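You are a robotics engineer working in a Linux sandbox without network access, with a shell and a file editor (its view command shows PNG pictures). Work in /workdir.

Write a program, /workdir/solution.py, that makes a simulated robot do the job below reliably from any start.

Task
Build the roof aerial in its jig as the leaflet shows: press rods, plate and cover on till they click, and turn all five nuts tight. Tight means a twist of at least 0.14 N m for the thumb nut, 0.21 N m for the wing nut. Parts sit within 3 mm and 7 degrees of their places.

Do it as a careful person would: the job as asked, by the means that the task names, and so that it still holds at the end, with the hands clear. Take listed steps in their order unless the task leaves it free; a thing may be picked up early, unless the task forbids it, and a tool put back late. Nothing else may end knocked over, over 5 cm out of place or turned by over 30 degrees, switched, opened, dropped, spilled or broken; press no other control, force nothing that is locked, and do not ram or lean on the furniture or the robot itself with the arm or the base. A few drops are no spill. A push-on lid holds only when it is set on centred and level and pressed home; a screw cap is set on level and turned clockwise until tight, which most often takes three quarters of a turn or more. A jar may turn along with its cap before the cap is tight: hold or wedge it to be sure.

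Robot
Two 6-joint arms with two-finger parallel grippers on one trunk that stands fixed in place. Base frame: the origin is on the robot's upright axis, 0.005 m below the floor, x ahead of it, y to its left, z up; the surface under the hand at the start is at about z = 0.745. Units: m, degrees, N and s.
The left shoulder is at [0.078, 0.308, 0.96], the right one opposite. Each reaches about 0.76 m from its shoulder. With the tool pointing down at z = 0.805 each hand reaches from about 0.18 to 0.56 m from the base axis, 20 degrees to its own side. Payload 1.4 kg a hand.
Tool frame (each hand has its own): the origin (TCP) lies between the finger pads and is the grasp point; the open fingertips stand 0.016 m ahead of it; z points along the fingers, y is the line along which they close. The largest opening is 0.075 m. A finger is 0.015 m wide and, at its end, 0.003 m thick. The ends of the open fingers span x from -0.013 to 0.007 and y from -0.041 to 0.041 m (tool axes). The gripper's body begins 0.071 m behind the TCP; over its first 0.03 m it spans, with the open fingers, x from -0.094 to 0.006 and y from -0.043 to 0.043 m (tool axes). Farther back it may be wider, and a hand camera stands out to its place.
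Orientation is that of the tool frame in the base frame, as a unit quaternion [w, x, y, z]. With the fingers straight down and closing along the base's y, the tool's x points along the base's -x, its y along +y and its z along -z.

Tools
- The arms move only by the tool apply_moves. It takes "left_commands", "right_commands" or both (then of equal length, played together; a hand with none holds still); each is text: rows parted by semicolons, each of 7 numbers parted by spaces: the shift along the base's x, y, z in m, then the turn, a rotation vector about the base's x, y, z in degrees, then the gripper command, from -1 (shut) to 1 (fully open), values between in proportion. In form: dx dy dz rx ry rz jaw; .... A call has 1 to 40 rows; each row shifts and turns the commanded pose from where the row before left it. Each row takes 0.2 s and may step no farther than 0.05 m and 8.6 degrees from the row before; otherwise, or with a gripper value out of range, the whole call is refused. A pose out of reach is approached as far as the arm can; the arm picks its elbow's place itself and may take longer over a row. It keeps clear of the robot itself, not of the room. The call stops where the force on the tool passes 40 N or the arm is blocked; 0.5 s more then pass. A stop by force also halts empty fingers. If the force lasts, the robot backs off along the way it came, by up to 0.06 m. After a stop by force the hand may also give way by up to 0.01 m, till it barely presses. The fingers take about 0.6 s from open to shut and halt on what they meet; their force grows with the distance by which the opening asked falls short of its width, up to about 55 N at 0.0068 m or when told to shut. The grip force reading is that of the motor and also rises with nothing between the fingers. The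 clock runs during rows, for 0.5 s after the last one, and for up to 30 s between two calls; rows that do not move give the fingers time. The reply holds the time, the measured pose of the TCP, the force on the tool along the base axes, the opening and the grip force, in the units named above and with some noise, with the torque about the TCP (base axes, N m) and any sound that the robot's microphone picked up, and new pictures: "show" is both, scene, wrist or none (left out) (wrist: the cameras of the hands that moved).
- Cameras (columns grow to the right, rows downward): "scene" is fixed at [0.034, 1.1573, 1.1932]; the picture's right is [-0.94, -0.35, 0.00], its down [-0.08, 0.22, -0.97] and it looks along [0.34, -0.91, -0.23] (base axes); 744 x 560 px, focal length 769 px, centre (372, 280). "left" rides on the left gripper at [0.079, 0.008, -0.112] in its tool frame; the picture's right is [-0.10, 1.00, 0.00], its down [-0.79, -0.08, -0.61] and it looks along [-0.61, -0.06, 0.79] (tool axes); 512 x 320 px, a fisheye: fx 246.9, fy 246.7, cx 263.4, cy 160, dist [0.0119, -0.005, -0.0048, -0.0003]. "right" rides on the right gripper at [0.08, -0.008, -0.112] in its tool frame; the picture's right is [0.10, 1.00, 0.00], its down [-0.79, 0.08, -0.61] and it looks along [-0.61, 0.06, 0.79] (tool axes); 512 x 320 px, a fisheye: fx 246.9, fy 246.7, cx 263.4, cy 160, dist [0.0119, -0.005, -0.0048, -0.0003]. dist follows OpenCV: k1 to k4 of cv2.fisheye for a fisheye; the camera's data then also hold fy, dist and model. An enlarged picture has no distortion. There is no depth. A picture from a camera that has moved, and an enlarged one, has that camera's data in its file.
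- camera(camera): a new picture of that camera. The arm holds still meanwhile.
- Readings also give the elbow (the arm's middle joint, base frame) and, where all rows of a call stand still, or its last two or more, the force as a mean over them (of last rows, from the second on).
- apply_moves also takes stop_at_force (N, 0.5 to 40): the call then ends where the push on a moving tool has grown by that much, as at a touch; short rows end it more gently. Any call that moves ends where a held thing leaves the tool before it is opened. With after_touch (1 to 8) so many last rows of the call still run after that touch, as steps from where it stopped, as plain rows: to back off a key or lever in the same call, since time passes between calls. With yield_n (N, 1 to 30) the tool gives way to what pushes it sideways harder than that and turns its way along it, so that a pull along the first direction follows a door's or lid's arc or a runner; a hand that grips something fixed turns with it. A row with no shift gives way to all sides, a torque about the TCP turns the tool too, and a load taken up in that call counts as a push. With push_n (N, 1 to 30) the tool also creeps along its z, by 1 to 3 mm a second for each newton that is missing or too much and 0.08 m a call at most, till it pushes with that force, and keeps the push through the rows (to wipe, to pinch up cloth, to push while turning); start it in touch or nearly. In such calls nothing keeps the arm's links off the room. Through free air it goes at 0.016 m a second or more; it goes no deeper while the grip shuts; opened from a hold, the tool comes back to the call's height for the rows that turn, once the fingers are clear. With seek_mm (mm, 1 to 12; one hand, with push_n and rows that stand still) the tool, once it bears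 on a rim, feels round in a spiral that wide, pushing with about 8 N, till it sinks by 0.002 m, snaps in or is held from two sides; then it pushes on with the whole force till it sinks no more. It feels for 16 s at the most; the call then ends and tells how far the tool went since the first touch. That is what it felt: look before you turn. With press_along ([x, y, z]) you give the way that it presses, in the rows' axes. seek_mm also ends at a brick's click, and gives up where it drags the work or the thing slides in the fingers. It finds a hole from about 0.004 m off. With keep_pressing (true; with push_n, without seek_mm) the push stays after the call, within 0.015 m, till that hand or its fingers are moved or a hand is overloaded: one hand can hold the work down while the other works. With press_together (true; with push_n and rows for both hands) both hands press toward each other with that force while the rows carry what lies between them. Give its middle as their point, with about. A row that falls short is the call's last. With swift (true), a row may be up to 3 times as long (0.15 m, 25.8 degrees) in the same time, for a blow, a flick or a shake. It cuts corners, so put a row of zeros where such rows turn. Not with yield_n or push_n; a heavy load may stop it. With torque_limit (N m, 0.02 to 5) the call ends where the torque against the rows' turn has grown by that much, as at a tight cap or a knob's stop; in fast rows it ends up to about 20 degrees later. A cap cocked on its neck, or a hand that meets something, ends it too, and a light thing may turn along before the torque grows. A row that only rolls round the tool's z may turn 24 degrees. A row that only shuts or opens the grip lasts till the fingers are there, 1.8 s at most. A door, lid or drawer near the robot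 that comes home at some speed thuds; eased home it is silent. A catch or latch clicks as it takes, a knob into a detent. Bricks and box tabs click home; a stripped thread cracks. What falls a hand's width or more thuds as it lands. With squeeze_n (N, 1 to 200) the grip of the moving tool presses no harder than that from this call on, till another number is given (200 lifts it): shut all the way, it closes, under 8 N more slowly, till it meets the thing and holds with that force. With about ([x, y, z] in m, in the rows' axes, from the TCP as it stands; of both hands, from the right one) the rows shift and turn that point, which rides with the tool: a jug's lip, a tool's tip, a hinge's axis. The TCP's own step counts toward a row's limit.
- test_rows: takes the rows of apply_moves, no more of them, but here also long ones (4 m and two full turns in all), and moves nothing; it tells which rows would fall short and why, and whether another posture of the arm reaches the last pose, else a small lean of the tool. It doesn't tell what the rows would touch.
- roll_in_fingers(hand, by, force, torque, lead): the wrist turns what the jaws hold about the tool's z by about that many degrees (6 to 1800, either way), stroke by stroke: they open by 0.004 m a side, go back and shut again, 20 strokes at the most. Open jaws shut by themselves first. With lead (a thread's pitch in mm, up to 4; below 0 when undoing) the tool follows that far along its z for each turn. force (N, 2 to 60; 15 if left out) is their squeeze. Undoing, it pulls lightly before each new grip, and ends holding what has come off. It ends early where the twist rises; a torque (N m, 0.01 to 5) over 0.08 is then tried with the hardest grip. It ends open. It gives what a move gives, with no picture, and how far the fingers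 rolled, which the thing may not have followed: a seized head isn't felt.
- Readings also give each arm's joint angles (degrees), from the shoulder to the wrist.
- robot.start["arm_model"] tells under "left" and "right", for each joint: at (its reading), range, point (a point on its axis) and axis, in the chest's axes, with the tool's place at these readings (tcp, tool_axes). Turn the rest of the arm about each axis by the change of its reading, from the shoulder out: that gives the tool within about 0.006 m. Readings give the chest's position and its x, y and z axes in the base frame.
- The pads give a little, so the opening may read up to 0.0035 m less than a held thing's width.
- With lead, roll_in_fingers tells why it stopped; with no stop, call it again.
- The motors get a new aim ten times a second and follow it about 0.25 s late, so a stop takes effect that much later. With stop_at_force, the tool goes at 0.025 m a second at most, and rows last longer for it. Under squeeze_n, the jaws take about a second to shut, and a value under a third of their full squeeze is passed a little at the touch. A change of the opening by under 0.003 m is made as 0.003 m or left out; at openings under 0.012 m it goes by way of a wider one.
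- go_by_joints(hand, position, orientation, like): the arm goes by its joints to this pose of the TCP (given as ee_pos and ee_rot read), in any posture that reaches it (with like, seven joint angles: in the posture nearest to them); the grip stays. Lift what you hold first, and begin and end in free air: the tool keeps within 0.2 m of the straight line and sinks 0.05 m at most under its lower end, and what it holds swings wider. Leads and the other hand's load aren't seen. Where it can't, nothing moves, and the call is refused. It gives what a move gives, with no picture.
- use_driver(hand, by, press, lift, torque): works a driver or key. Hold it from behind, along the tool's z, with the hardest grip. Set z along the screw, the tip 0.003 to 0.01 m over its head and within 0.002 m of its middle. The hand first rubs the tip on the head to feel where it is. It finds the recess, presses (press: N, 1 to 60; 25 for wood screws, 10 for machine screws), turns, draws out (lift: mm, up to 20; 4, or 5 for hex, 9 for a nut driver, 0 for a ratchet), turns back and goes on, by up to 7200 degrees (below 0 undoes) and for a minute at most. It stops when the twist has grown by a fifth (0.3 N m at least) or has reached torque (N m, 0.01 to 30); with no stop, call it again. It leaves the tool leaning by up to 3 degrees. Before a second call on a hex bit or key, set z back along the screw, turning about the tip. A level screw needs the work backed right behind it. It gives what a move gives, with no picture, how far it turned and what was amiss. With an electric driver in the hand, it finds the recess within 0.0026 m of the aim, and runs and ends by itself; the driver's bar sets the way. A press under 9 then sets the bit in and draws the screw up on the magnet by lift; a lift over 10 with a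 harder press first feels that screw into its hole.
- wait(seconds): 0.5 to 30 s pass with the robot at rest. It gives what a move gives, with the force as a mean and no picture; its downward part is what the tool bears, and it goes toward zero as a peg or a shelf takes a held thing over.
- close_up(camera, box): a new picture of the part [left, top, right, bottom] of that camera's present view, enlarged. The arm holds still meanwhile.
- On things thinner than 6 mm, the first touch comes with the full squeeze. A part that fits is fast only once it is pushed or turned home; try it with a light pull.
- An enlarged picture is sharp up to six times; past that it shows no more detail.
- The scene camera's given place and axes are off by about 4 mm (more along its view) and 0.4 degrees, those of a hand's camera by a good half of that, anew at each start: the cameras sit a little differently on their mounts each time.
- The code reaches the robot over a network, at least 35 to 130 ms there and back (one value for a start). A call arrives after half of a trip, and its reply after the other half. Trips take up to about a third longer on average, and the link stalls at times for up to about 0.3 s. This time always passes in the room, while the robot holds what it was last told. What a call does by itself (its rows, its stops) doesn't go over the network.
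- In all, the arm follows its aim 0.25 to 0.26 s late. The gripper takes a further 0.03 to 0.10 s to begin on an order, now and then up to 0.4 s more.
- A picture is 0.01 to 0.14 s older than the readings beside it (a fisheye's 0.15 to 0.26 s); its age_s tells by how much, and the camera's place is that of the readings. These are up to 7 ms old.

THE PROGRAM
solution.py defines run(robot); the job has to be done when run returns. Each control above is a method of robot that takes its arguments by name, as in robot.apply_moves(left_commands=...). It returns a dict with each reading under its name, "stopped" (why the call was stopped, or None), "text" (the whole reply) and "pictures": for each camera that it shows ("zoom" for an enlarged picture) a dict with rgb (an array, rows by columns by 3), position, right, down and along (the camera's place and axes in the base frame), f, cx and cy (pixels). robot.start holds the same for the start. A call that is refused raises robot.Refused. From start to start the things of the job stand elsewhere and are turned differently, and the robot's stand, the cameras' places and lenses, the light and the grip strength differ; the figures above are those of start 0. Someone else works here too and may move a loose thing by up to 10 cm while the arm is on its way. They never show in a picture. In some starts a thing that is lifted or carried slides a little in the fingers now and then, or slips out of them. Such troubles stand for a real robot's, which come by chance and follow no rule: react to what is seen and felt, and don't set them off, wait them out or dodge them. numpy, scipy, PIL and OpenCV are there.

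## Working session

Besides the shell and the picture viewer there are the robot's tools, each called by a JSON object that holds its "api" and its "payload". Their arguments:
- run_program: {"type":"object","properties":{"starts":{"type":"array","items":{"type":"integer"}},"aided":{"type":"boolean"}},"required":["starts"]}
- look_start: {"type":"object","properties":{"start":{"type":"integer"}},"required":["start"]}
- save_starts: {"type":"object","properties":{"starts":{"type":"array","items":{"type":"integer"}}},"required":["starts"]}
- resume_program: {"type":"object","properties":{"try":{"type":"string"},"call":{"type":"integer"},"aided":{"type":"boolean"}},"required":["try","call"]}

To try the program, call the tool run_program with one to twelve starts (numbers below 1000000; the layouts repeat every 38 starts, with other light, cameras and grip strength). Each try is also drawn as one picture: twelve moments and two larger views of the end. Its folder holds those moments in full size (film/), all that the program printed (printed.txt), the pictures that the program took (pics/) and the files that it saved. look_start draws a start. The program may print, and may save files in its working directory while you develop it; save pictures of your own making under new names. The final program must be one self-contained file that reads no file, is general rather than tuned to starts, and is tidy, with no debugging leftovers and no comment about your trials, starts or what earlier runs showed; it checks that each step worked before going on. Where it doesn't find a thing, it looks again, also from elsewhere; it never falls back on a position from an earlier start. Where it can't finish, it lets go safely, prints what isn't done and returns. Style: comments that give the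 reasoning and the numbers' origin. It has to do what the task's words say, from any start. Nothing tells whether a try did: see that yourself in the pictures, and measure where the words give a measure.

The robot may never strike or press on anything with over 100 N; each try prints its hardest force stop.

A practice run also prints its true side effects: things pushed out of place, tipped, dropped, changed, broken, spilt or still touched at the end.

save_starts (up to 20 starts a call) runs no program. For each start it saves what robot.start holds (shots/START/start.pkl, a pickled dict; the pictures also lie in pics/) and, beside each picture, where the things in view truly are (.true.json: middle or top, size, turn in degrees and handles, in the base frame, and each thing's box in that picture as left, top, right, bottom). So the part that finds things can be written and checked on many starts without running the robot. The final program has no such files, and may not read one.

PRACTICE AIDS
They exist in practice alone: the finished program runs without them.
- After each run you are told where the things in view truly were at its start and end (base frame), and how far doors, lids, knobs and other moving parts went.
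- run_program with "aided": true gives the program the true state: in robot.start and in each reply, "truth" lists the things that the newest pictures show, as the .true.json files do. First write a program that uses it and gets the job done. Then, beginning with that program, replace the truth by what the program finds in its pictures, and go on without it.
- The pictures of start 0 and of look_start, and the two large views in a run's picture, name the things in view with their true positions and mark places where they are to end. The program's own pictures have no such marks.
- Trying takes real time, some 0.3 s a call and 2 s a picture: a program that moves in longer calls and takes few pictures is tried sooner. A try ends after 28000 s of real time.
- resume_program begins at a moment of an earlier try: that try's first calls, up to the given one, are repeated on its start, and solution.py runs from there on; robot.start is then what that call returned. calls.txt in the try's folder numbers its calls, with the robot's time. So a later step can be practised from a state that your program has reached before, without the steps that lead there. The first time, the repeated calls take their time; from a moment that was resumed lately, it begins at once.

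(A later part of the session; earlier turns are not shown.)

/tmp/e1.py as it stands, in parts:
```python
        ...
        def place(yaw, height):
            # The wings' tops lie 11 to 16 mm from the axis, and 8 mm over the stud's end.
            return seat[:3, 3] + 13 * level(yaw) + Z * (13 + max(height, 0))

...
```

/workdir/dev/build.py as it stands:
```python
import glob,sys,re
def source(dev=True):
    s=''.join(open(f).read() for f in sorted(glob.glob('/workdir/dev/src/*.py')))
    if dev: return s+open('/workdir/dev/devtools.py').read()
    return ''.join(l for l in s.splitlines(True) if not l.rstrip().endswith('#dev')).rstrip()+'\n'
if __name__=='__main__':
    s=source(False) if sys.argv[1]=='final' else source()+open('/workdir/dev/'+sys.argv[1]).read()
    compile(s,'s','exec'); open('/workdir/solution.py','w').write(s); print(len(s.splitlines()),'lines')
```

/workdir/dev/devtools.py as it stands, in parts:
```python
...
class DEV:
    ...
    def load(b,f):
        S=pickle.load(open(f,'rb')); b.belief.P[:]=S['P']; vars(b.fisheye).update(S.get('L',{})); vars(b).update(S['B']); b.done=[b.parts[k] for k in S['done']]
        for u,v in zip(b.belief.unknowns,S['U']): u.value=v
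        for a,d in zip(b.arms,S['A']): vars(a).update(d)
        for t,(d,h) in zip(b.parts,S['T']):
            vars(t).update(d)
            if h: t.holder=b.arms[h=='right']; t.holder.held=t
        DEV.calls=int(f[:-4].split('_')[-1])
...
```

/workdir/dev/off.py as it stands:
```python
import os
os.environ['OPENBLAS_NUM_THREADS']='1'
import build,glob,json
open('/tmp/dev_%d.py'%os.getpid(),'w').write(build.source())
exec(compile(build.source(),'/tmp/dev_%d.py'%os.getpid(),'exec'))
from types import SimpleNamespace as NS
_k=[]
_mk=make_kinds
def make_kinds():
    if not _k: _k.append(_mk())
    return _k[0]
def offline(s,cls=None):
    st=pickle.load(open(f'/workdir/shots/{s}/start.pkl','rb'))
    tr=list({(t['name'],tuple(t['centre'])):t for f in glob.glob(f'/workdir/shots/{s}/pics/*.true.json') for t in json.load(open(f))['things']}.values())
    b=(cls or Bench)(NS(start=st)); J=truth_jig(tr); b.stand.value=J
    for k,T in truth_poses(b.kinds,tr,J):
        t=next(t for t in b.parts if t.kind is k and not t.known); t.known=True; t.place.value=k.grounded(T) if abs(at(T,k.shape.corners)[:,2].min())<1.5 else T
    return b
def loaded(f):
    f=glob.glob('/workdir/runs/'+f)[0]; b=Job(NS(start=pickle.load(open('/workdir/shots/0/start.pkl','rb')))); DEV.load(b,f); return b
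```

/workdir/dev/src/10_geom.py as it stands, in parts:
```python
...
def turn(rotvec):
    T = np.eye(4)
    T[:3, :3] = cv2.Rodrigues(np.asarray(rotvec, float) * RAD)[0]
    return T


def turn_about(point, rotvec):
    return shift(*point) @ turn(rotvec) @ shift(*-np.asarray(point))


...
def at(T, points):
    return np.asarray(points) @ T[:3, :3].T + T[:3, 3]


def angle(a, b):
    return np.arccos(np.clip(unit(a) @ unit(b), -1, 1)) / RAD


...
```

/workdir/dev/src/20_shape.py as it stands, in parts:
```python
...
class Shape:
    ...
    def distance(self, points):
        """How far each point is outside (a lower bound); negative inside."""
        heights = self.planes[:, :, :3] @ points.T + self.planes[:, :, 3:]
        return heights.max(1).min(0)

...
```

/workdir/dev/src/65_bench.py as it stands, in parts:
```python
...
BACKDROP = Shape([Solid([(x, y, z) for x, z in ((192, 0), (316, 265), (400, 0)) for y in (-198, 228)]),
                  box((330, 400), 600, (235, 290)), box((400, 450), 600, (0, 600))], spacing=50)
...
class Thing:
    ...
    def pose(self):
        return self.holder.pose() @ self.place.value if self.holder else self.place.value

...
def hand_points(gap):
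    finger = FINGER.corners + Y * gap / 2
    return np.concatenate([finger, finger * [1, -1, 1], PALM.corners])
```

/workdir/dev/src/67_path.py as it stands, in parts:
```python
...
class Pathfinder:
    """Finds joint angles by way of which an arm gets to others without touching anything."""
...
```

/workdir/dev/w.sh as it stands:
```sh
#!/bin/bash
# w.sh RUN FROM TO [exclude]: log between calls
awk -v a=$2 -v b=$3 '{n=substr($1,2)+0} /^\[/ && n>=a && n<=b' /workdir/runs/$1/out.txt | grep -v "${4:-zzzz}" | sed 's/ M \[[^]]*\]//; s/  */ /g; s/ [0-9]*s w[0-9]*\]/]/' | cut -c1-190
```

View /workdir/dev/m.png

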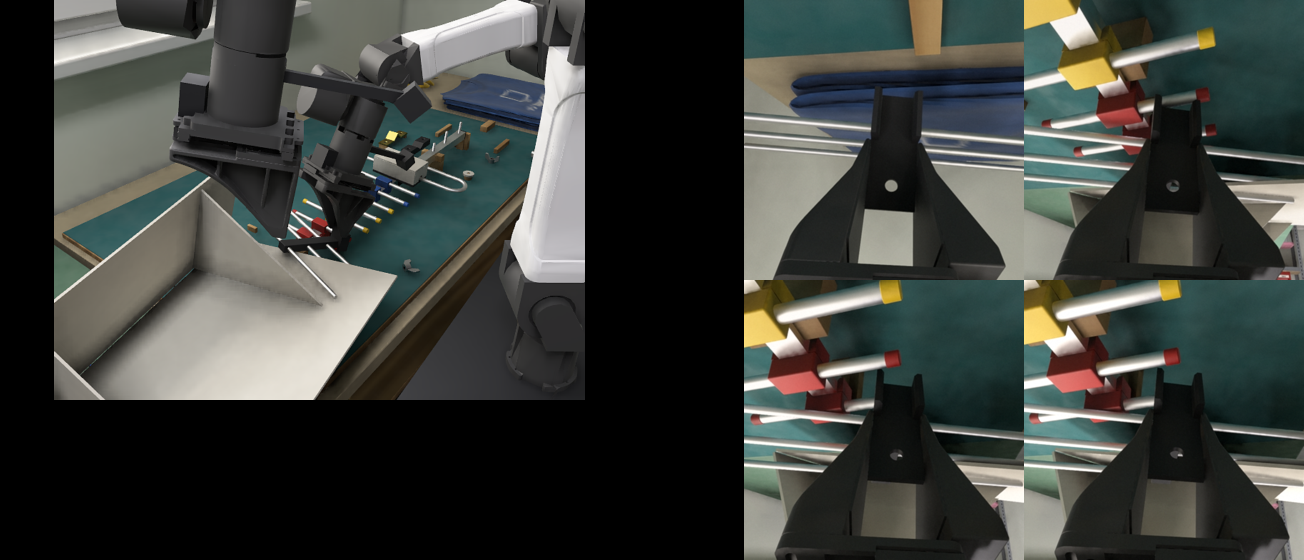

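```bash
cd /workdir/dev; cat > t87.py <<'E'
from off import *
b=loaded('057_start20/state_x*'); log,meas=pickle.load(open('/workdir/runs/057_start20/log.pkl','rb'))
a=b.arms[1]; e=[l for l in log if l['call']==919][0]; t=a.held
t.place.value=t.place.value@turn(Y*0)
a.goal=e['first']; a.motors=e['first']+a.play
for tilt in (-22,0,22):
    keep=t.place.value.copy(); t.place.value=turn_about(Z*10,Y*tilt)@keep
    way,m=Pathfinder(b,a,e['goal']).way(); qs=[q for p,r in zip([a.goal,*way],way) for q in np.linspace(p,r,30)]
    print(tilt,len(way),m,'up',round(angle((a.pose(qs[0])@t.place.value)[:3,2],Z)),'part-backdrop',min(BACKDROP.distance(at(a.pose(q)@t.place.value,t.shape.corners)).min() for q in qs).round(1),'hand',min(BACKDROP.distance(at(a.pose(q),hand_points(27))).min() for q in qs).round(1))
E
python t87.py; n=$(grep "STEP 16" ../runs/057_start26/out.txt | sed 's/^\[\([0-9]*\).*/\1/'); ./w.sh 057_start26 $n $((n+75)) "swing\|lift" | cut -c1-165 | head -64
```

```text
-22 3 22 up 39 part-backdrop 12.8 hand 118.5
0 3 22 up 39 part-backdrop 12.8 hand 118.5
22 3 22 up 61 part-backdrop -8.4 hand 118.5
[1153] fit 569 r jig sc 0.72 len 138 d [-0. -1.4 -0.6] [-0. -0.1 -0.1] sur 2.52
[1153] fit 570 r washer sc 0.65 len 42 d [ 0.1 -0.4 -0.5] [0.1 0. 0. ] sur 1.75
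[1153] fit 571 r reflector sc 0.7 len 164 d [ 0. -0.9 0. ] [ 0.2 0. -0.1] sur 2.26
[1153] fit 572 r wing nut sc 0.69 len 164 d [-0.5 -0.9 0.4] [ 0.1 -0.1 7.8] sur 2.51
[1153] tight [ 0.5 -0.4 -0.1 0.6 0.4 4. ]
[1153] DONE wing nut [0.8 0.1 0.7]
[1153] STEP 16 saddle
[1153] plan saddle 15.27 right via [ 207.2 -309.3 0.1] -> [-115. -398. 0.1] up 0 0 w 36.41 tip [31.5 0.3 12. ] lean 44 44
[1156] fit 573 r saddle sc 0.8 len 442 d [-1.9 -1. -0.1] [-0. 0. -0.2] sur 1.97
[1157] settle 0 [ 0.6 -1.2 2.8]
[1159] settle 1 [-0.2 -1. 0.9]
[1160] gap 0.0 36.41 39.9
[1162] MISHAP the fingers missed it 
[1162] plan saddle 15.7 right via [ 206.3 -309.7 0.1] -> [ -65. -238. 0.] up 0 0 w 40.28 tip [27.8 8.3 6.7] lean 35 35
[1164] fit 574 r saddle sc 0.8 len 401 d [4.9 1.8 0.5] [ 0.1 0. -12.5] sur 3.6
[1166] fit 575 r saddle sc 0.79 len 426 d [1.3 1.8 0.4] [-0.2 0. -0.3] sur 2.61
[1168] settle 1 [-0.8 0.2 -2.2]
[1172] settle 2 [2.4 2. 5.1]
[1173] gap 0.0 40.28 40.3
[1175] MISHAP the fingers missed it 
[1175] plan saddle 15.7 right via [ 211. -306.5 0.1] -> [ -95. -408. 0.1] up 0 0 w 36.41 tip [31.5 0.3 12. ] lean 44 44
[1177] fit 576 r saddle sc 0.78 len 416 d [ 5.9 -17. 0.9] [-0. -0. 1.1] sur 5.89
[1179] fit 577 r saddle sc 0.8 len 465 d [-1. -0.5 -1.1] [-0.1 0.1 -0.3] sur 4.43
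[1180] settle 0 [-1.1 -1.3 1.8]
[1182] settle 1 [ 0.5 -0.7 1. ]
[1183] gap 0.0 36.41 36.0
[1185] MISHAP the fingers missed it 
[1185] plan saddle 15.9 right via [ 216.1 -323.6 0.1] -> [ -95. -278. 0.] up 0 0 w 36.41 tip [31.5 0.3 12. ] lean 44 44
[1187] fit 578 r saddle sc 0.77 len 465 d [ 8.1 -1.3 1.6] [ 0.1 -0.1 -12.1] sur 4.66
[1189] fit 579 r saddle sc 0.81 len 442 d [-1.8 -1.8 -1.1] [-0.2 0.1 -0.4] sur 4.4
[1191] settle 1 [ 0.3 -1.4 1.4]
[1195] settle 2 [ 2.1 -0.7 3. ]
[1196] gap 0.0 36.41 40.6
[1198] MISHAP the fingers missed it 
[1198] plan saddle 16.08 right via [ 222.7 -323.8 0.3] -> [-115. -398. 0.] up 0 0 w 36.41 tip [31.5 0.3 12. ] lean 44 44
[1200] fit 580 r saddle sc 0.79 len 465 d [ 9.1 -0.4 1.4] [ -0.1 0. -12.7] sur 4.62
[1202] fit 581 r saddle sc 0.82 len 465 d [2. 2.1 1.3] [-0. -0.2 0. ] sur 3.54
[1204] settle 1 [0.4 0.4 0.5]
[1208] settle 2 [-8.6 1.5 2.4]
[1209] gap 0.0 36.41 39.1
[1211] MISHAP the fingers missed it 
[1211] plan saddle 16.02 right via [ 232.3 -321.5 0.5] -> [ -75. -238. 0.] up 0 0 w 42.07 tip [-24.5 -4.8 9.9] lean 42 42
[1213] fit 582 r saddle sc 0.77 len 382 d [3.8 0.6 0.2] [ -0. 0.1 -12.1] sur 3.27
[1215] fit 583 r saddle sc 0.78 len 396 d [ 0.4 -1.5 0.5] [-0.1 0.1 -0.2] sur 2.44
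[1216] settle 0 [0.8 0.3 1. ]
[1220] settle 2 [0.8 0.6 1.9]
[1221] gap 23.0 42.07 52.2
[1223] fit 584 r saddle held sc 0.49 len 388 d [-2.5 0.3 0.6] [ 2.8 12.9 1.2] sur None
[1224] fit 585 r saddle held sc 0.51 len 292 d [-1.9 -0.5 2.7] [ 0.1 13.6 0.9] sur 1.5
[1226] fit 586 r saddle held sc 0.55 len 357 d [ 0.7 -1.1 6.8] [ 3.9 3.2 -0.5] sur 41.04
```

```bash
cd /workdir/dev; wc -l src/*; cat src/67_path.py
```

```text
    97 src/10_geom.py
   148 src/20_shape.py
   145 src/25_parts.py
   125 src/30_view.py
    92 src/40_belief.py
   343 src/50_arm.py
   175 src/55_kinds.py
   120 src/60_sight.py
   307 src/65_bench.py
    94 src/67_path.py
   253 src/70_plan.py
   384 src/75_survey.py
   133 src/80_handle.py
   137 src/85_build.py
   149 src/87_screw.py
   151 src/90_job.py
  2853 total

WIDE_BERTH = 22  # mm of room for a swing at full speed, in which the soft arm cuts corners
SWEEP = np.array([8, 8, 5, 4, 3, 2])  # about how many mm a degree of each joint moves the hand


class Pathfinder:
    """Finds joint angles by way of which an arm gets to others without touching anything."""

    def __init__(self, bench, arm, end):
        self.bench, self.arm, self.start, self.end = bench, arm, arm.goal, end
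        self.cloud = bench.cloud()[::2]

    def room(self, q, margin):
        """How far the arm, its hand and what that holds keep from everything."""
        arm, T = self.arm, self.arm.pose(q)
        gaps = [arm.gap] if arm.held else sorted([arm.gap, arm.opening])[:1 + (margin == WIDE_BERTH)]
        room = min(*(self.bench.clearance(T, gap, self.cloud) for gap in gaps),
                   2 * self.bench.elbow_room(arm, T, self.cloud, q) + 12)
        if arm.held:
            P, shape = T @ arm.held.place.value, arm.held.shape
            near = self.cloud[norm(self.cloud - at(P, shape.middle), axis=1) < shape.radius + margin]
            room = min(at(P, shape.corners)[:, 2].min(), shape.distance(at(inv(P), near)).min(initial=room))
        return room

    def leg_test(self, margin):
        """A function that tells whether a leg keeps a margin; near the way's ends, less will do."""
        def palm(q):
            return at(self.arm.pose(q), PALM.corners[::4])

        ends = [(palm(q), min(self.room(q, margin), 2) - 3) for q in (self.start, self.end)]

        def need(q):
            here = palm(q)
            return min(margin, *(least + norm(here - end, axis=1).mean() * margin / 65 for end, least in ends))

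        def is_clear(a, b):
            steps = np.linspace(b, a, int(abs(b - a) @ SWEEP / (margin + 5)) + 2, endpoint=False)
            return all(self.room(q, margin) >= need(q) for k in (0, 2, 1, 3) for q in steps[k::4])

        return is_clear

    def angles(self, T):
        return self.arm.angles(T).clip(LOWEST + [3, 3, 17, 3, 3, 3], HIGHEST - 3)

    def raised(self, q, height):
        T = self.arm.pose(q)
        inward = (self.arm.stand() - T)[:3, 3] * [1, 1, 0]
        lift = Z + unit(inward) * np.clip((norm(inward) - 330) / 500, -0.3, 0.5)
        return self.angles(shift(*lift * (height - T[2, 3])) @ T) if height > T[2, 3] + 5 else q

    def overhead(self, is_clear):
        """Yields the straight way and those up, over and down, as far as they are clear."""
        start, end = self.start, self.end
        ways = [[end]]
        for height in (100, 130, 160, 200, 250, 300):
            a, b = self.raised(start, height), self.raised(end, height)
            ways += [[self.raised((start + end) / 2, height), end], [a, b, end],
                     [a, self.raised((a + b) / 2, height + 20), b, end]]
        for way in ways:
            way = [q for q, last in zip(way, [start, *way]) if q is not last]
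            if all(map(is_clear, [start, *way], way)):
                yield way

    def winding(self, is_clear):
        """Yields the ways that come of growing trees of random legs from both ends till they meet."""
        random = np.random.default_rng(0)
        trees = [[self.start]], [[self.end]]
        for k in range(1500):
            own, other = trees[k % 2], trees[1 - k % 2]
            branch = own[random.integers(len(own), size=2).max()]
            T = self.arm.pose(branch[-1] + (HOME - branch[-1]) * random.uniform(0, 0.15, 6))
            q = self.angles(shift(*random.normal(Z * 20, 25)) @ T @ turn(random.normal(0, 8, 3)))
            if is_clear(branch[-1], q):
                own.append(branch + [q])
                meeting = min(other[-8:], key=lambda stops: abs(stops[-1] - q) @ SWEEP * random.uniform(1, 2))
                if is_clear(q, meeting[-1]):
                    stops = (own[-1] + meeting[::-1])[::-1 if k % 2 else 1]
                    kept = [0]
                    while kept[-1] < len(stops) - 1:
                        kept.append(next((n for n in range(len(stops) - 1, kept[-1] + 1, -1)
                                          if is_clear(stops[kept[-1]], stops[n])), kept[-1] + 1))
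                    yield [stops[n] for n in kept[1:]]

    def way(self):
        """The stops on a clear way, and the margin that it keeps."""
        # At full speed the fingers open as the arm sets off; between two rods they would lift the aerial out.
        roomy = all(self.bench.clearance(self.arm.pose(), gap, self.cloud) > 6
                    for gap in np.arange(self.arm.gap + 3, self.arm.opening, 6))
        for margin, ways in [(WIDE_BERTH, self.overhead)] * roomy + [
                (10, self.overhead), (10, self.winding), (4, self.overhead), (3, self.winding)]:
            for way in ways(self.leg_test(margin)):
                return way, margin
        raise Mishap("the arm has no clear way")
```

```bash
cd /workdir/dev; cat src/65_bench.py
```

```text
# ----------------------------------------------------------------------------
# The bench: what is where, measuring it, and moving about without touching it
# ----------------------------------------------------------------------------

# The leaflet on its stand behind the jig, the window sill above it, and the wall.
BACKDROP = Shape([Solid([(x, y, z) for x, z in ((192, 0), (316, 265), (400, 0)) for y in (-198, 228)]),
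                  box((330, 400), 600, (235, 290)), box((400, 450), 600, (0, 600))], spacing=50)
# The robot's platform and shoulders, in its base frame.
TRUNK = Shape([box((-200, 160), 440, (780, 860))]
              + [tube((60, 300 * s, 860), (60, 300 * s, 1020), 62) for s in SIDES], spacing=50)

# How a loose thing may differ from its last known pose, and a held one from its last hold.
STRAY = [3, 3, 0.2, 0.3, 0.3, 4]
SLIP = [2, 0.7, 2, 2, 5, 2]
# True fits find two thirds or more of their edges; a wrong shape finds little over half.
CONVINCING = 0.62


class Thing:
    def __init__(self, kind, belief):
        self.kind, self.shape = kind, kind.shape
        self.place = Unknown(belief, np.eye(4), about(0, 0))  # in its holder's axes, or the world's
        self.holder = None
        self.known = self.handy = self.threaded = self.fitted = False
        self.presses = 0  # since it was last set on
        self.misses = 0  # grips in a row that shut on nothing
        self.highest = np.inf  # once it is fitted, its seat tells its height better than pictures do

    def pose(self):
        return self.holder.pose() @ self.place.value if self.holder else self.place.value

    def middle(self):
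        return at(self.pose(), self.shape.middle)

    def points(self):
        return at(self.pose(), self.shape.cloud) - Z * max(self.pose()[2, 3] - self.highest, 0)

    def level_spread(self, spread):
        """A covariance for its pose, from deviations along and about the world's axes."""
        return covariance(spread, inv(self.pose()) @ shift(*self.middle()))


class Bench:
    def __init__(self, robot):
        self.robot = robot
        self.belief = Belief(12 + len(STEPS))
        # The jig in the base frame: somewhere on the table ahead, within the arms' reach.
        self.stand = Unknown(self.belief, shift(430, 0, 750), [90, 110, 12, 0.1, 0.1, 12])
        self.heard = []
        self.arms = [Arm(robot, side, self.belief, self.stand, self.heard) for side in ("left", "right")]
        self.fisheye = Lens(robot.start["pictures"]["left"])
        self.kinds = make_kinds()
        self.jig = Thing(Kind("jig", jig_shape(), None, 1, []), self.belief)
        self.jig.known = self.jig.fitted = True
        self.parts = [Thing(self.kinds[step.kind], self.belief) for step in STEPS]
        self.rests = np.empty((0, 3))  # the blocks on which thin parts lay
        self.tried = []  # the tool poses at which the present step has been tried
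        self.eyes = []  # from where things were last looked for
        self.surveyed = False
        self.lost = None  # a part that has just gone missing
        self.unseen = 0  # pictures in a row in which the aerial wasn't found

    def standing(self, but=None):
        return [t for t in [self.jig, *self.parts] if t.known and not t.holder and t is not but]

    def cloud(self, but=None):
        return np.concatenate([t.points() for t in self.standing(but)])

    # --- measuring

    def seen_by(self, arm, thing):
        """The thing's pose in the axes of the arm's camera."""
        camera = arm.mount.estimate() if thing.holder else arm.camera()
        return camera.inverse() @ thing.place.estimate()

    def screens(self, but=None):
        """The shapes and poses of all that may hide something, the robot's own trunk too."""
        return [(t.shape, t.pose()) for t in self.standing(but)] + [(TRUNK, inv(self.stand.value))]

    def sight_test(self, arm, but=None, margin=0.3):
        """A function that tells which points, in the camera's axes, nothing hides."""
        camera = arm.pose() @ arm.mount.value
        held = [(arm.held.shape, arm.held.pose())] if arm.held not in (None, but) else []
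        others = [(shape, inv(P) @ camera) for shape, P in self.screens(but) + held]

        def in_sight(points):
            clear = ~arm.hides(points, 2.2 + margin / 2)
            rays = unit(points)
            for shape, T in others:
                near = norm(np.cross(rays, at(inv(T), shape.middle)), axis=1) < shape.radius + 2 * margin
                near = np.flatnonzero(near & clear)
                if len(near):
                    clear[near] = ~shape.hides(at(T, points[near] - rays[near]), T[:3, 3], margin)
            return clear

        return in_sight

    def screened(self, arm, T, point, but=None):
        """The share of a nut's breadth round a point that other things hide, with the tool at T."""
        points = np.array([at(T, arm.mount.value[:3, 3])] + [point + 13 * level(a) for a in range(0, 360, 30)])
        others = [(shape, at(inv(P), points)) for shape, P in self.screens(but)]
        return np.any([shape.hides(p[1:], p[0]) for shape, p in others], 0).mean()

    def close_up(self, arm, points, margin=8):
        """A picture that takes in these points of the world and a margin (mm) round them."""
        points = at(inv(arm.pose() @ arm.mount.value), points)
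        uv = self.fisheye.pixels(points)
        size = np.ptp(uv, axis=0).max() + 2 * margin * self.fisheye.f[0] / norm(points, axis=1).mean()
        # A frame of 86 pixels is enlarged six times, past which it shows no more.
        half = np.clip(size, 86, 230) // 2
        middle = np.clip((uv.min(0) + uv.max(0)) // 2, half, self.fisheye.size - half)
        return arm.snap([*(middle - half), *(middle + half)])

    def colour_match(self, arm, fit, kind):
        """1 if the fitted shape covers the colours that it should, else less."""
        def share(test, points, hidden=1.0):
            points = at(fit.T, points)
            seen = fit.picture.shows(points) & fit.in_sight(points)
            chroma, rgb = (sample(image, fit.picture.pixels(points[None]))[0, seen]
                           for image in (fit.picture.chroma, fit.picture.rgb))
            # Where glare has washed all colour out, it gets half the benefit of the doubt.
            washed = hidden / 2 * (rgb.min(1) > 195)
            return np.maximum(test(chroma - arm.mat), washed).mean() if seen.sum() > 8 else hidden

        own, solids = kind.colour, fit.shape.solids
        if kind.is_rod:
            # The bare tube may cover a fifth of the clip and over half of an end cap.
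            clip, *caps = (share(lambda t: leans_to(t, own), solids[k].surface(2)) for k in (0, 4, 6))
            fit.note = int(clip * 100), int(min(caps) * 100)  #dev
            return min(1, 0.4 + 0.8 * clip) * min(1, 0.85 + 0.5 * min(caps))
        solid = share(lambda t: norm(t, axis=1) > OFF_MAT * 0.7, fit.shape.cloud)
        # Glare whitens brass, so only a wrong colour counts against a fit.
        wrong = max(share(lambda t: has_colour(t, colour), solids[0].surface(2), 0)
                    for colour in (RED, YELLOW, BLUE) if colour != own)
        fit.note = int(solid * 100), int(wrong * 100)  #dev
        return min(1, solid / 0.55) * min(1, 1.2 - 0.5 * wrong)

    def measure(self, arm, picture, thing, least=None):
        """Fits a thing to a picture and takes the result in; tells whether it was there."""
        def predict():
            return self.seen_by(arm, thing)

        # The more hangs on a fit, the more of its edges it has to find.
        least = least or (0.55 if thing is self.jig else 0.5 if thing.fitted or thing.holder else 0.4)
        if thing.holder:
            doubt = covariance(SLIP, inv(thing.place.value) @ shift(0, 0, 10))
        else:
            doubt = thing.level_spread(about(0.7, 0.1 if thing is self.jig else 0.7) if thing.fitted else STRAY)
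        guess, in_sight = predict(), self.sight_test(arm, thing)
        spread = self.belief.spread(guess) + doubt
        fit = Fit(picture, thing.shape, guess.T, spread, in_sight).best()
        if fit.score < CONVINCING and (thing.holder or thing.fitted and fit.length > 80):
            # The part may have swivelled in the fingers, or the arm be farther from its readings than was thought.
            more = 8 * doubt if thing.holder else covariance(about(4, 0))
            wider = Fit(picture, thing.shape, guess.T, spread + more, in_sight).best()
            if wider.score > max(CONVINCING, fit.score + 0.08):
                fit, doubt = wider, more if thing.holder else doubt
        if not thing.fitted and not thing.holder and thing.kind.is_rod:
            fit.score *= self.colour_match(arm, fit, thing.kind)
        if fit.score >= least:
            T, noise = fit.reading()
            if thing is self.jig:
                # So slim a thing doesn't show how it is rolled about its length.
                noise = noise + covariance([0, 0, 0, 0, 5, 0], shift(0, 0, BOOM_TOP))
            surprise = self.belief.surprise(guess, T, noise)  #dev
            for share in (0.01, 0.1, 1):
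                if self.belief.surprise(guess, T, noise) > 4.5:
                    if thing.fitted:
                        arm.slack.loosen(covariance(about(5, 1)) * share)
                    if thing is not self.jig:
                        thing.place.loosen(doubt * share)
            self.belief.update(predict, T, noise)
        DEV.fit(self, arm, thing, fit, guess, locals().get("surprise"))  #dev
        return fit.score >= least

    def look(self, arm, thing, margin=8):
        picture = self.close_up(arm, at(thing.pose(), thing.shape.corners), margin)
        return self.measure(arm, picture, thing)

    def measure_hold(self, thing):
        """Measures how a part sits in the fingers; tells whether that worked."""
        if self.look(thing.holder, thing):
            return True
        thing.place.loosen(9 * covariance(SLIP, inv(thing.place.value)))
        return self.look(thing.holder, thing, 20)

    # --- keeping clear

    def reach_cost(self, arm, T):
        """For tool poses: near 0 in the middle of the joints' ranges, infinite at their ends."""
        q = arm.rough_angles(T)
        # The elbow keeps well bent: near straight, a millimetre moves it by degrees.
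        room = np.minimum(q - LOWEST, HIGHEST - q) - [5, 5, 17, 2.5, 2.5, 2.5]
        strain = (STRETCHED - q[..., 2]).clip(0) / 45
        return np.where(room.min(-1) > 0, 0.4 * np.exp(-abs(room) / 8).sum(-1) + strain ** 2, np.inf)

    def clearance(self, T, gap, cloud, floor=0.0):
        """How far the hand at pose T keeps from the points and the floor.

        Its pose is known to a degree or two, so less counts the farther from the fingertips.
        """
        tip = Z * FINGERTIP
        hand = hand_points(gap)
        room = (at(T, hand)[:, 2] - floor - 0.03 * (FINGERTIP - hand[:, 2])).min()
        points = at(inv(T), cloud)
        points = points[(abs(points - [0, 0, -90]) < [130, 80, 130]).all(1)]
        for shape, p in ((FINGER, np.c_[points[:, 0], abs(points[:, 1]) - gap / 2, points[:, 2]]),
                         (PALM, points[points[:, 2] < -35])):
            if len(p):
                room = min(room, (shape.distance(p) - 0.03 * abs(p - tip)[:, 2]).min())
        return room

    def elbow_room(self, arm, T, cloud, q=None):
        """How far the wrist keeps from everything, and the hand from the backdrop and the robot itself."""
        hand = at(T, hand_points(arm.gap))
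        poses = [arm.stand() @ link for link in links(arm.rough_angles(T) if q is None else q)]
        motor = at(poses[3], [[-45, 0, 74]])
        upper = at(inv(poses[1]), hand)
        upper[:, 2] -= upper[:, 2].clip(0, 264)
        return min(BACKDROP.distance(hand).min() - 4, BACKDROP.distance(motor).min() - 55, motor[0, 2] - 50,
                   norm(cloud[cloud[:, 2] > motor[0, 2] - 70] - motor, axis=1).min(initial=999) - 50,
                   TRUNK.distance(at(self.stand.value, hand)).min() - 16, norm(upper, axis=1).min() - 55)

    def way_out(self, T, gap, cloud, thing=None, least=-np.inf):
        """Two shifts that draw the hand at T, with a part, away through the most room; none if that's too little."""
        cloud = cloud[norm(cloud - T[:3, 3], axis=1) < 280]
        firsts, aways = [3 * Z, -3 * T[:3, 2]], [Z, unit(Z - T[:3, 2]), -T[:3, 2]]
        if thing and thing.middle()[2] > BOOM_TOP - 6 and abs(thing.middle()[0]) < 30:
            # What is up on the boom may be on a stud.
            firsts, aways, thing = firsts[:1], aways[:1], None
        elif thing:
            # What lies under something else has to come out sideways first.
            firsts += [3 * Z + far * level(a) for far in (8, 18, 35, 55, 80) for a in range(0, 360, 45)]
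        P = thing and thing.pose()
        near = thing and cloud[norm(cloud - thing.middle(), axis=1) < thing.shape.radius + 130]

        @functools.cache
        def room(*offset):
            own = np.inf
            if thing:
                points = at(inv(P), near - offset)
                points = points[norm(points - thing.shape.middle, axis=1) < thing.shape.radius + 6]
                own = thing.shape.distance(points).min(initial=own)
            return own if own < least else min(own, self.clearance(shift(*offset) @ T, gap, cloud, -99), 9)

        def cages(offset):
            points = at(inv(T), near - offset)
            points = points[(abs(points + Z * 30) < [95, gap / 2, 38]).all(1)]
            return FINGER.distance(points * [1, 0, 1] + Y).min(initial=1) < 0

        best, way = np.inf, None
        for first, away in itertools.product(firsts, aways):
            last, tightness = first + away * STANDOFF, 0
            for offset in [*np.linspace(0, first, 3 + int(norm(first) / 10))[1:-1], *np.linspace(first, last, 7)]:
                tightness += np.exp(-room(*offset) / 3) if room(*offset) > least else np.inf
                if tightness >= best - 0.2:
                    break
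            else:
                # Whatever else is still between the fingers would come along.
                if not (thing and cages(last)):
                    best, way = tightness, (first, last)
            if best < 0.9 or way and np.isfinite(least):
                break
        return way

    def travel(self, arm, T):
        """Takes the tool to a pose over everything that stands between."""
        for other in self.arms:
            if other is not arm:
                self.park(other)
        self.swing(arm, arm.angles(T).clip(LOWEST, HIGHEST))

    def park(self, arm):
        if abs(arm.goal - arm.aside).max() > 5:
            self.swing(arm, arm.aside)
        # Whatever stops the other arm also resets this one's commanded pose.
        arm.adrift = True

    def swing(self, arm, end):
        opening = arm.opening
        for _ in range(3):
            arm.regain()
            start = arm.goal
            way, margin = Pathfinder(self, arm, end).way()
            DEV.say("swing", arm.side, len(way), margin)  #dev
            # Where it is tight, the hand goes slowly, and its fingers open only on arrival.
            tight = margin < WIDE_BERTH and not arm.held and abs(opening - arm.gap) > 3
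            if tight:
                arm.jaws(min(opening, arm.gap))
            if arm.swing(*way, speed=np.sqrt(margin / WIDE_BERTH)) and not arm.is_caught():
                if arm.opening != opening:
                    arm.jaws(opening)
                return
            # Something is in the way, perhaps because the load has shifted in the fingers.
            DEV.say("  !! caught", arm.q - arm.goal)  #dev
            back = [start, *way][-2] - arm.q
            arm.swing(arm.q + back * min(1, 40 / (abs(back) @ SWEEP)), speed=0.3)
            if arm.held:
                self.measure_hold(arm.held)
        raise Mishap("the arm is stopped on its way")


@functools.lru_cache(64)
def hand_points(gap):
    finger = FINGER.corners + Y * gap / 2
    return np.concatenate([finger, finger * [1, -1, 1], PALM.corners])
```

```bash
cd /workdir/dev; cat src/70_plan.py
```

```text
# ----------------------------------------------------------------------------
# Choosing arms and grips. A part that lies on its side or too far off is first
# set down on the mat, once or twice, till one grip suits both it and its seat.
# ----------------------------------------------------------------------------

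STANDOFF = 38  # mm short of a grip, from where the camera sees the part past the fingers
Move = namedtuple("Move", "arm grip target final")


class Planner:
    """Plans for one part. The parts of the coming steps count as standing in their seats."""

    def __init__(self, bench, thing, seats=(), coming=()):
        self.bench, self.thing, self.seats, self.coming = bench, thing, list(seats), coming
        self.cloud = np.vstack([bench.cloud(but=thing)] + [at(s.seat, bench.kinds[s.kind].shape.cloud) for s in coming])
        self.grips = list(thing.kind.grips)

    def opening(self, arm, P, grip):
        """How wide to open round the part at pose P, and a cost for how tight it is there."""
        bench, T = self.bench, P @ grip.T
        floor, cloud = 0, self.cloud[norm(self.cloud - T[:3, 3], axis=1) < 230]
        if at(P, self.thing.shape.corners)[:, 2].min() < -2:
            # Past the mat's edge a part lies lower, and there so may the fingers.
            floor = min(0, at(P, self.thing.shape.middle)[2] - 8)
            ground = T[:3, 3] * [1, 1, 0] + np.mgrid[-50:51:2, -50:51:2, 0:1].reshape(3, -1).T
            cloud = np.r_[cloud, ground[over_mat(ground, 4)]]
        back = T @ shift(0, 0, -STANDOFF)
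        spare = min(bench.elbow_room(arm, W, self.cloud) for W in (T, back))
        if spare > 0:
            shut = bench.clearance(T, grip.width, cloud, floor)
            if shut > 0 and bench.clearance(back, grip.width + 14, cloud, floor) > 3:
                for side, cost in ((7, 0), (4.5, 0.15), (3, 0.5)):
                    room = min(shut, bench.clearance(T, grip.width + 2 * side, cloud, floor))
                    if room > (0 if side == 3 else min(shut - 0.3, 1.5)):
                        cost += 0.5 * np.exp(-room / 1.5) + np.exp(-spare / 8)
                        return min(grip.width + 2 * side, WIDEST), cost
        return grip.width + 6, np.inf

    def pick_cost(self, arm, grip):
        """A cost for how tight it is to grip the part where it lies, infinite if it couldn't be drawn away."""
        P = self.thing.pose()
        cost = self.opening(arm, P, grip)[1]
        free = np.isfinite(cost) and self.bench.way_out(P @ grip.T, grip.width, self.cloud, self.thing, -0.5)
        return cost if free else np.inf

    def costs(self, poses, allowed=True):
        """By pose of the part, arm and grip: how awkward it is for the arm alone."""
        grips = np.array([g.T for g in self.grips])
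        own = np.array([g.cost for g in self.grips])
        table = np.full((len(poses), 2, len(grips)), np.inf, np.float32)
        hands = np.array([at(g.T, hand_points(round(g.width) + 5)) for g in self.grips])
        above = {}
        for row, P in zip(table, poses):
            key = tuple(P[2].round(3))
            if key not in above:
                floor = min(0, at(P, self.thing.shape.corners)[:, 2].min())
                above[key] = np.flatnonzero(((hands @ P[2, :3]).min(1) + P[2, 3] > floor) & allowed)
            T = P @ grips[above[key]]
            raised = shift(0, 0, STANDOFF) @ T @ shift(0, 0, -8)
            lean = np.arccos(-T[:, 2, 2].clip(-1, 1)) / RAD
            # What has gone wrong once is done a little differently the next time.
            stale = sum(0.5 * np.exp(-(((T - W) / [0.7, 0.7, 0.7, 25]) ** 2).sum((1, 2))) for W in self.bench.tried)
            for cells, arm in zip(row, self.bench.arms):
                cells[above[key]] = (0.5 + stale + own[above[key]] / 2 + (lean / 55) ** 2 + lean / 200
                                     + np.maximum(self.bench.reach_cost(arm, T),
                                                  self.bench.reach_cost(arm, raised)))
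        return table.reshape(len(poses), -1)

    def odd_grips(self, draws=300000):
        """Grips that reach the part as it lies, for when none of the usual ones does.

        Some are the usual ones, turned and shifted a little; the others are drawn wholly at random.
        """
        P, kind = self.thing.pose(), self.thing.kind
        random = np.random.default_rng(len(self.bench.eyes))
        varied = []
        for k in random.integers(len(kind.grips), size=draws // 10):
            grip, (yaw, *jitter) = kind.grips[k], random.uniform(-1, 1, 7) * [15 * kind.is_round, 1, 0, 1, 7, 5, 0]
            T = turn(Z * yaw) @ grip.T @ shift(0, 0, 12) @ nudge(np.array(jitter)) @ shift(0, 0, -12)
            varied.append(Grip(T, grip.width, grip.cost + 0.3 + abs(jitter[3]) / 5))
        T = np.tile(np.eye(4), (draws, 1, 1))
        T[:, :3, :3] = Rotation.random(draws, random).as_matrix()
        on_blade = random.uniform([-5, 0, 7], [4, 0, 13.5], (draws, 3))
        T[:, :3, 3] = random.choice(kind.shape.cloud, draws) - np.einsum("nij,nj->ni", T[:, :3, :3], on_blade)
        T = T[((P @ T)[:, 2, :3] @ PALM.corners.T).min(1) + (P @ T)[:, 2, 3] > 5]
        for arm in self.bench.arms:
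            strain = self.bench.reach_cost(arm, P @ [grip.T for grip in varied])
            for grips in (map(kind.closed, itertools.compress(varied, np.isfinite(strain))),
                          map(kind.holding, T[np.isfinite(self.bench.reach_cost(arm, P @ T))][:6000])):
                grips = sorted(filter(None, grips), key=lambda grip: grip.cost)
                yield from itertools.islice((g for g in grips if np.isfinite(self.pick_cost(arm, g))), 60)

    def spots(self, odd_rests=()):
        """Poses in which the part may be let go on the mat, and for each the one it then takes."""
        bench, kind = self.bench, self.thing.kind
        pitch, corner = 5, -MAT - 150
        cells = np.mgrid[corner[0]:-corner[0]:pitch, corner[1]:-corner[1]:pitch].transpose(1, 2, 0)
        free = KDTree(np.r_[self.cloud, bench.rests][:, :2]).query(cells)[0]
        free = np.minimum(free, (MAT - abs(cells)).min(2) + 20)
        grid = cells[::2, ::2][(abs(cells[::2, ::2]) < MAT - 20).all(2)]
        # A hand is freest 370 mm from its shoulder, and away from the trunk.
        strain = [(abs(norm(grid - arm.stand()[:2, 3], axis=1) - 370) - 40).clip(0) for arm in bench.arms]
        strain = np.array(strain + [np.maximum(*strain)]) + (300 - at(bench.stand.value, grid @ np.eye(2, 3))[:, 0]).clip(0)
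        poses, becomes = [], []
        rests = kind.rests if self.thing.holder or self.thing.pose()[2, 2] < 0.9 else kind.rests[:1]
        for yaw, (k, rest) in itertools.product(range(0, 360, 30), enumerate([*rests, *odd_rests])):
            ground = turn(Z * yaw) @ shift(*-at(rest, kind.shape.middle) * [1, 1, 0])
            outline = thinned(at(ground @ rest, kind.shape.cloud)[:, :2], 10)
            room = free[tuple(((grid[:, None] + outline - corner) / pitch).round().astype(int).T)].min(0)
            chosen = set()
            for merit in np.where(room > 12, room.clip(None, 50) - 0.2 * strain, -np.inf):
                for _ in range(4):
                    chosen |= {merit.argmax()} if np.isfinite(merit.max()) else set()
                    merit[norm(grid - grid[merit.argmax()], axis=1) < 70] = -np.inf
            for spot, lying in itertools.product(grid[list(chosen)], [rest] + kind.leanings * (k == 0)):
                becomes.append(len(poses) if lying is rest else becomes[-1])
                poses.append(shift(*spot) @ ground @ lying)
        return poses, becomes

    def route(self, spots=(), becomes=(), early=False):
        """The cost and the first move of the cheapest way to a seat.

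        If early, that move is made before the coming steps, and so ends on the mat.
        Nearness to other things is slow to check, so that is done only along the way
        that looks cheapest, till one stands up to it.
        """
        thing, count = self.thing, len(self.grips)
        poses = [thing.pose(), *self.seats, *spots]
        first = 1 + len(self.seats)
        table = np.vstack([self.costs(poses[:1]), self.costs(self.seats, np.array([g.fits for g in self.grips]))]
                          + ([self.costs(spots)] if spots else []))
        becomes = np.r_[np.arange(first), np.array(becomes, int) + first]
        for row in np.flatnonzero(becomes != np.arange(len(poses))):
            table[row] += 0.25 + (angle(poses[row][:3, 2], Z) / 40) ** 4
        for row in range(first, len(poses)):
            table[row] += sum(norm((poses[row] - end)[:2, 3]) for end in poses[:2]) / 3000
        checked = np.zeros(table.shape, bool)
        useful = np.flatnonzero(np.isfinite(table[1:]).any(0))
        if not len(useful):
            return np.inf, None
        table, checked = table[:, useful], checked[:, useful]

        now = Planner(self.bench, thing) if early else self

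        def hold(column):
            side, index = divmod(useful[column], count)
            return self.bench.arms[side], self.grips[index]

        for _ in range(2000):
            # togo[k]: the cost from each pose to a seat in at most k moves.
            togo, held = [np.where((np.arange(len(poses)) < first) & (np.arange(len(poses)) > 0), 0, np.inf)], []
            for k in range(4 if spots else 1):
                if early and k == 3:
                    togo[-1][:first] = np.inf
                open_rows = np.isfinite(togo[-1][becomes])
                held.append((table[open_rows] + togo[-1][becomes][open_rows, None].astype(np.float32)).min(0))
                togo.append(np.minimum(togo[-1], (table + held[-1]).min(1)))
                cost, togo[-1][0] = togo[-1][0], np.inf
            if not np.isfinite(cost):
                break
            row, cells = 0, []
            for after, carrying in zip(togo[-2::-1], held[::-1]):
                columns = np.argsort(table[row] + carrying)[:4]
                cells += [(row, c) for c in columns[::-1]]
                row = (table[:, columns[0]] + after[becomes]).argmin()
                cells.append((row, columns[0]))
                if row < first:
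                    break
                row = becomes[row]
            if all(checked[cell] for cell in cells):
                row, column = cells[min(4, len(useful))]
                return cost, Move(*hold(column), poses[row], row < first)
            for row, column in cells:
                if not checked[row, column] and np.isfinite(table[row, column]):
                    arm, grip = hold(column)
                    table[row, column] += self.opening(arm, poses[row], grip)[1] if row else now.pick_cost(arm, grip)
                    if 0 < row < first:
                        # Over its seat, the part has to be in the camera's sight.
                        P = shift(0, 0, 12) @ poses[row]
                        table[row, column] += 4 * self.bench.screened(arm, P @ grip.T, at(P, thing.shape.middle), thing) ** 2
                checked[row, column] = True
        return np.inf, None

    def nearest_spot(self):
        """The handiest pose on the mat for the part as it is held."""
        arm = self.thing.holder
        grip = Grip(inv(self.thing.place.value), arm.gap + 1, 0)
        self.grips = [grip]
        spots, _ = self.spots()
        # If the fingers reach below it, it has to fall the last bit.
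        for height in (0, 4, 8, 16):
            poses = shift(0, 0, height) @ spots
            costs = self.costs(poses)[:, self.bench.arms.index(arm)]
            for k in np.argsort(costs)[:np.isfinite(costs).sum()]:
                if np.isfinite(self.opening(arm, poses[k], grip)[1]):
                    return poses[k]
        raise GiveUp("no room to put down the " + self.thing.kind.name)

    def pushes(self):
        """Shifts by which the part can slide to more open ground, the best first."""
        thing, merits = self.thing, {}
        own, others, ground = at(thing.pose(), thing.shape.cloud), KDTree(self.cloud), KDTree(self.cloud[:, :2])
        least = min(others.query(own)[0].min(), 2)
        for a in range(0, 360, 15):
            for far in range(0, 90, 4):
                moved = own + far * level(a)
                if far > 4 and (others.query(moved)[0].min() < least or (abs(moved.mean(0)[:2]) > MAT - 20).any()):
                    break
                room = ground.query(moved[:, :2])[0].clip(0, 30)
                strain = min(abs(norm(moved.mean(0)[:2] - arm.stand()[:2, 3]) - 370) for arm in self.bench.arms)
                merits[a, far] = room.mean() + room.min() - (strain / 45) ** 2 - far / 10
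        return [far * level(a) for a, far in sorted(merits, key=merits.get, reverse=True)
                if far % 12 == 0 and merits[a, far] > merits[0, 0] + 2]

    def next_push(self):
        """An arm, a pose of its shut fingers behind the part, and the shift that pushes that into the open."""
        bench, own = self.bench, at(self.thing.pose(), self.thing.shape.cloud)
        cloud = self.cloud[norm(self.cloud - self.thing.middle(), axis=1) < 330]
        # The shut fingers just pass between two rods: edge on, in the very middle, and not right down.
        angles = itertools.chain(itertools.product(range(0, 360, 15), range(-45, 46, 15), range(-60, 61, 20), [0]),
                                 itertools.product((0, 180), range(-40, 41, 10), range(-12, 13, 2), (-6, -3, 0, 3, 6)))
        turns = np.array([shift(0, aside) @ turn(Z * yaw) @ turn(Y * (180 + pitch)) @ turn(X * roll)
                          @ shift(0, 0, -FINGERTIP) for yaw, pitch, roll, aside in angles])
        turns[:, 2, 3] = own[:, 2].min() - (turns[:, 2, :3] @ hand_points(0)[hand_points(0)[:, 2] > 0].T).min(1)
        awkward = 2 * turns[:, 2, 2] + abs(turns[:, 1] @ [0, 0, FINGERTIP, 1]) / 6
        for (share, least), way in itertools.product(((0.3, 1), (0.65, -0.6)), self.pushes()):
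            middle, ahead = np.r_[self.thing.middle()[:2], share * min(np.ptp(own[:, 2]), 14)], unit(way)
            astern = (own - middle)[abs((own - middle) @ np.cross(Z, ahead)) < 8] @ ahead
            poses = shift(*middle + ahead * (astern.min(initial=0) - 9)) @ turns
            costs = np.array([bench.reach_cost(arm, poses) + bench.reach_cost(arm, shift(*way) @ poses)
                              for arm in bench.arms]) + awkward
            for side, k in sorted(np.argwhere(np.isfinite(costs)), key=lambda cell: costs[tuple(cell)]):
                arm, T = bench.arms[side], poses[k]
                sweep = [shift(*way * t) @ T for t in (0, 1, 0.5, 0.25, 0.75)] + [T @ shift(0, 0, -15)]
                if (all(bench.clearance(W, 0, points, -1) > least for points in (cloud[::15], cloud) for W in sweep)
                        and bench.clearance(T, 0, own, -99) > 1
                        and all(bench.elbow_room(arm, W, cloud) > 0 for W in sweep[:2])):
                    return arm, T, way
        raise Mishap("no finger reaches it")

    def next_move(self, early=False):
        cost, move = (np.inf, None) if early else self.route()
        # Two moves cost about 3 at the least.
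        if cost > 3.5:
            cost, move = self.route(*self.spots(), early)
            if not move and not self.thing.holder and (early or not self.coming):
                self.grips += Planner(self.bench, self.thing).odd_grips()
                # Some of these can only put the part down the same way up as it lies now.
                as_it_lies = self.thing.kind.grounded(turn(rotvec(self.thing.pose())))
                cost, move = self.route(*self.spots([as_it_lies]), early)
        DEV.plan(self, cost, move)  #dev
        return cost, move
```

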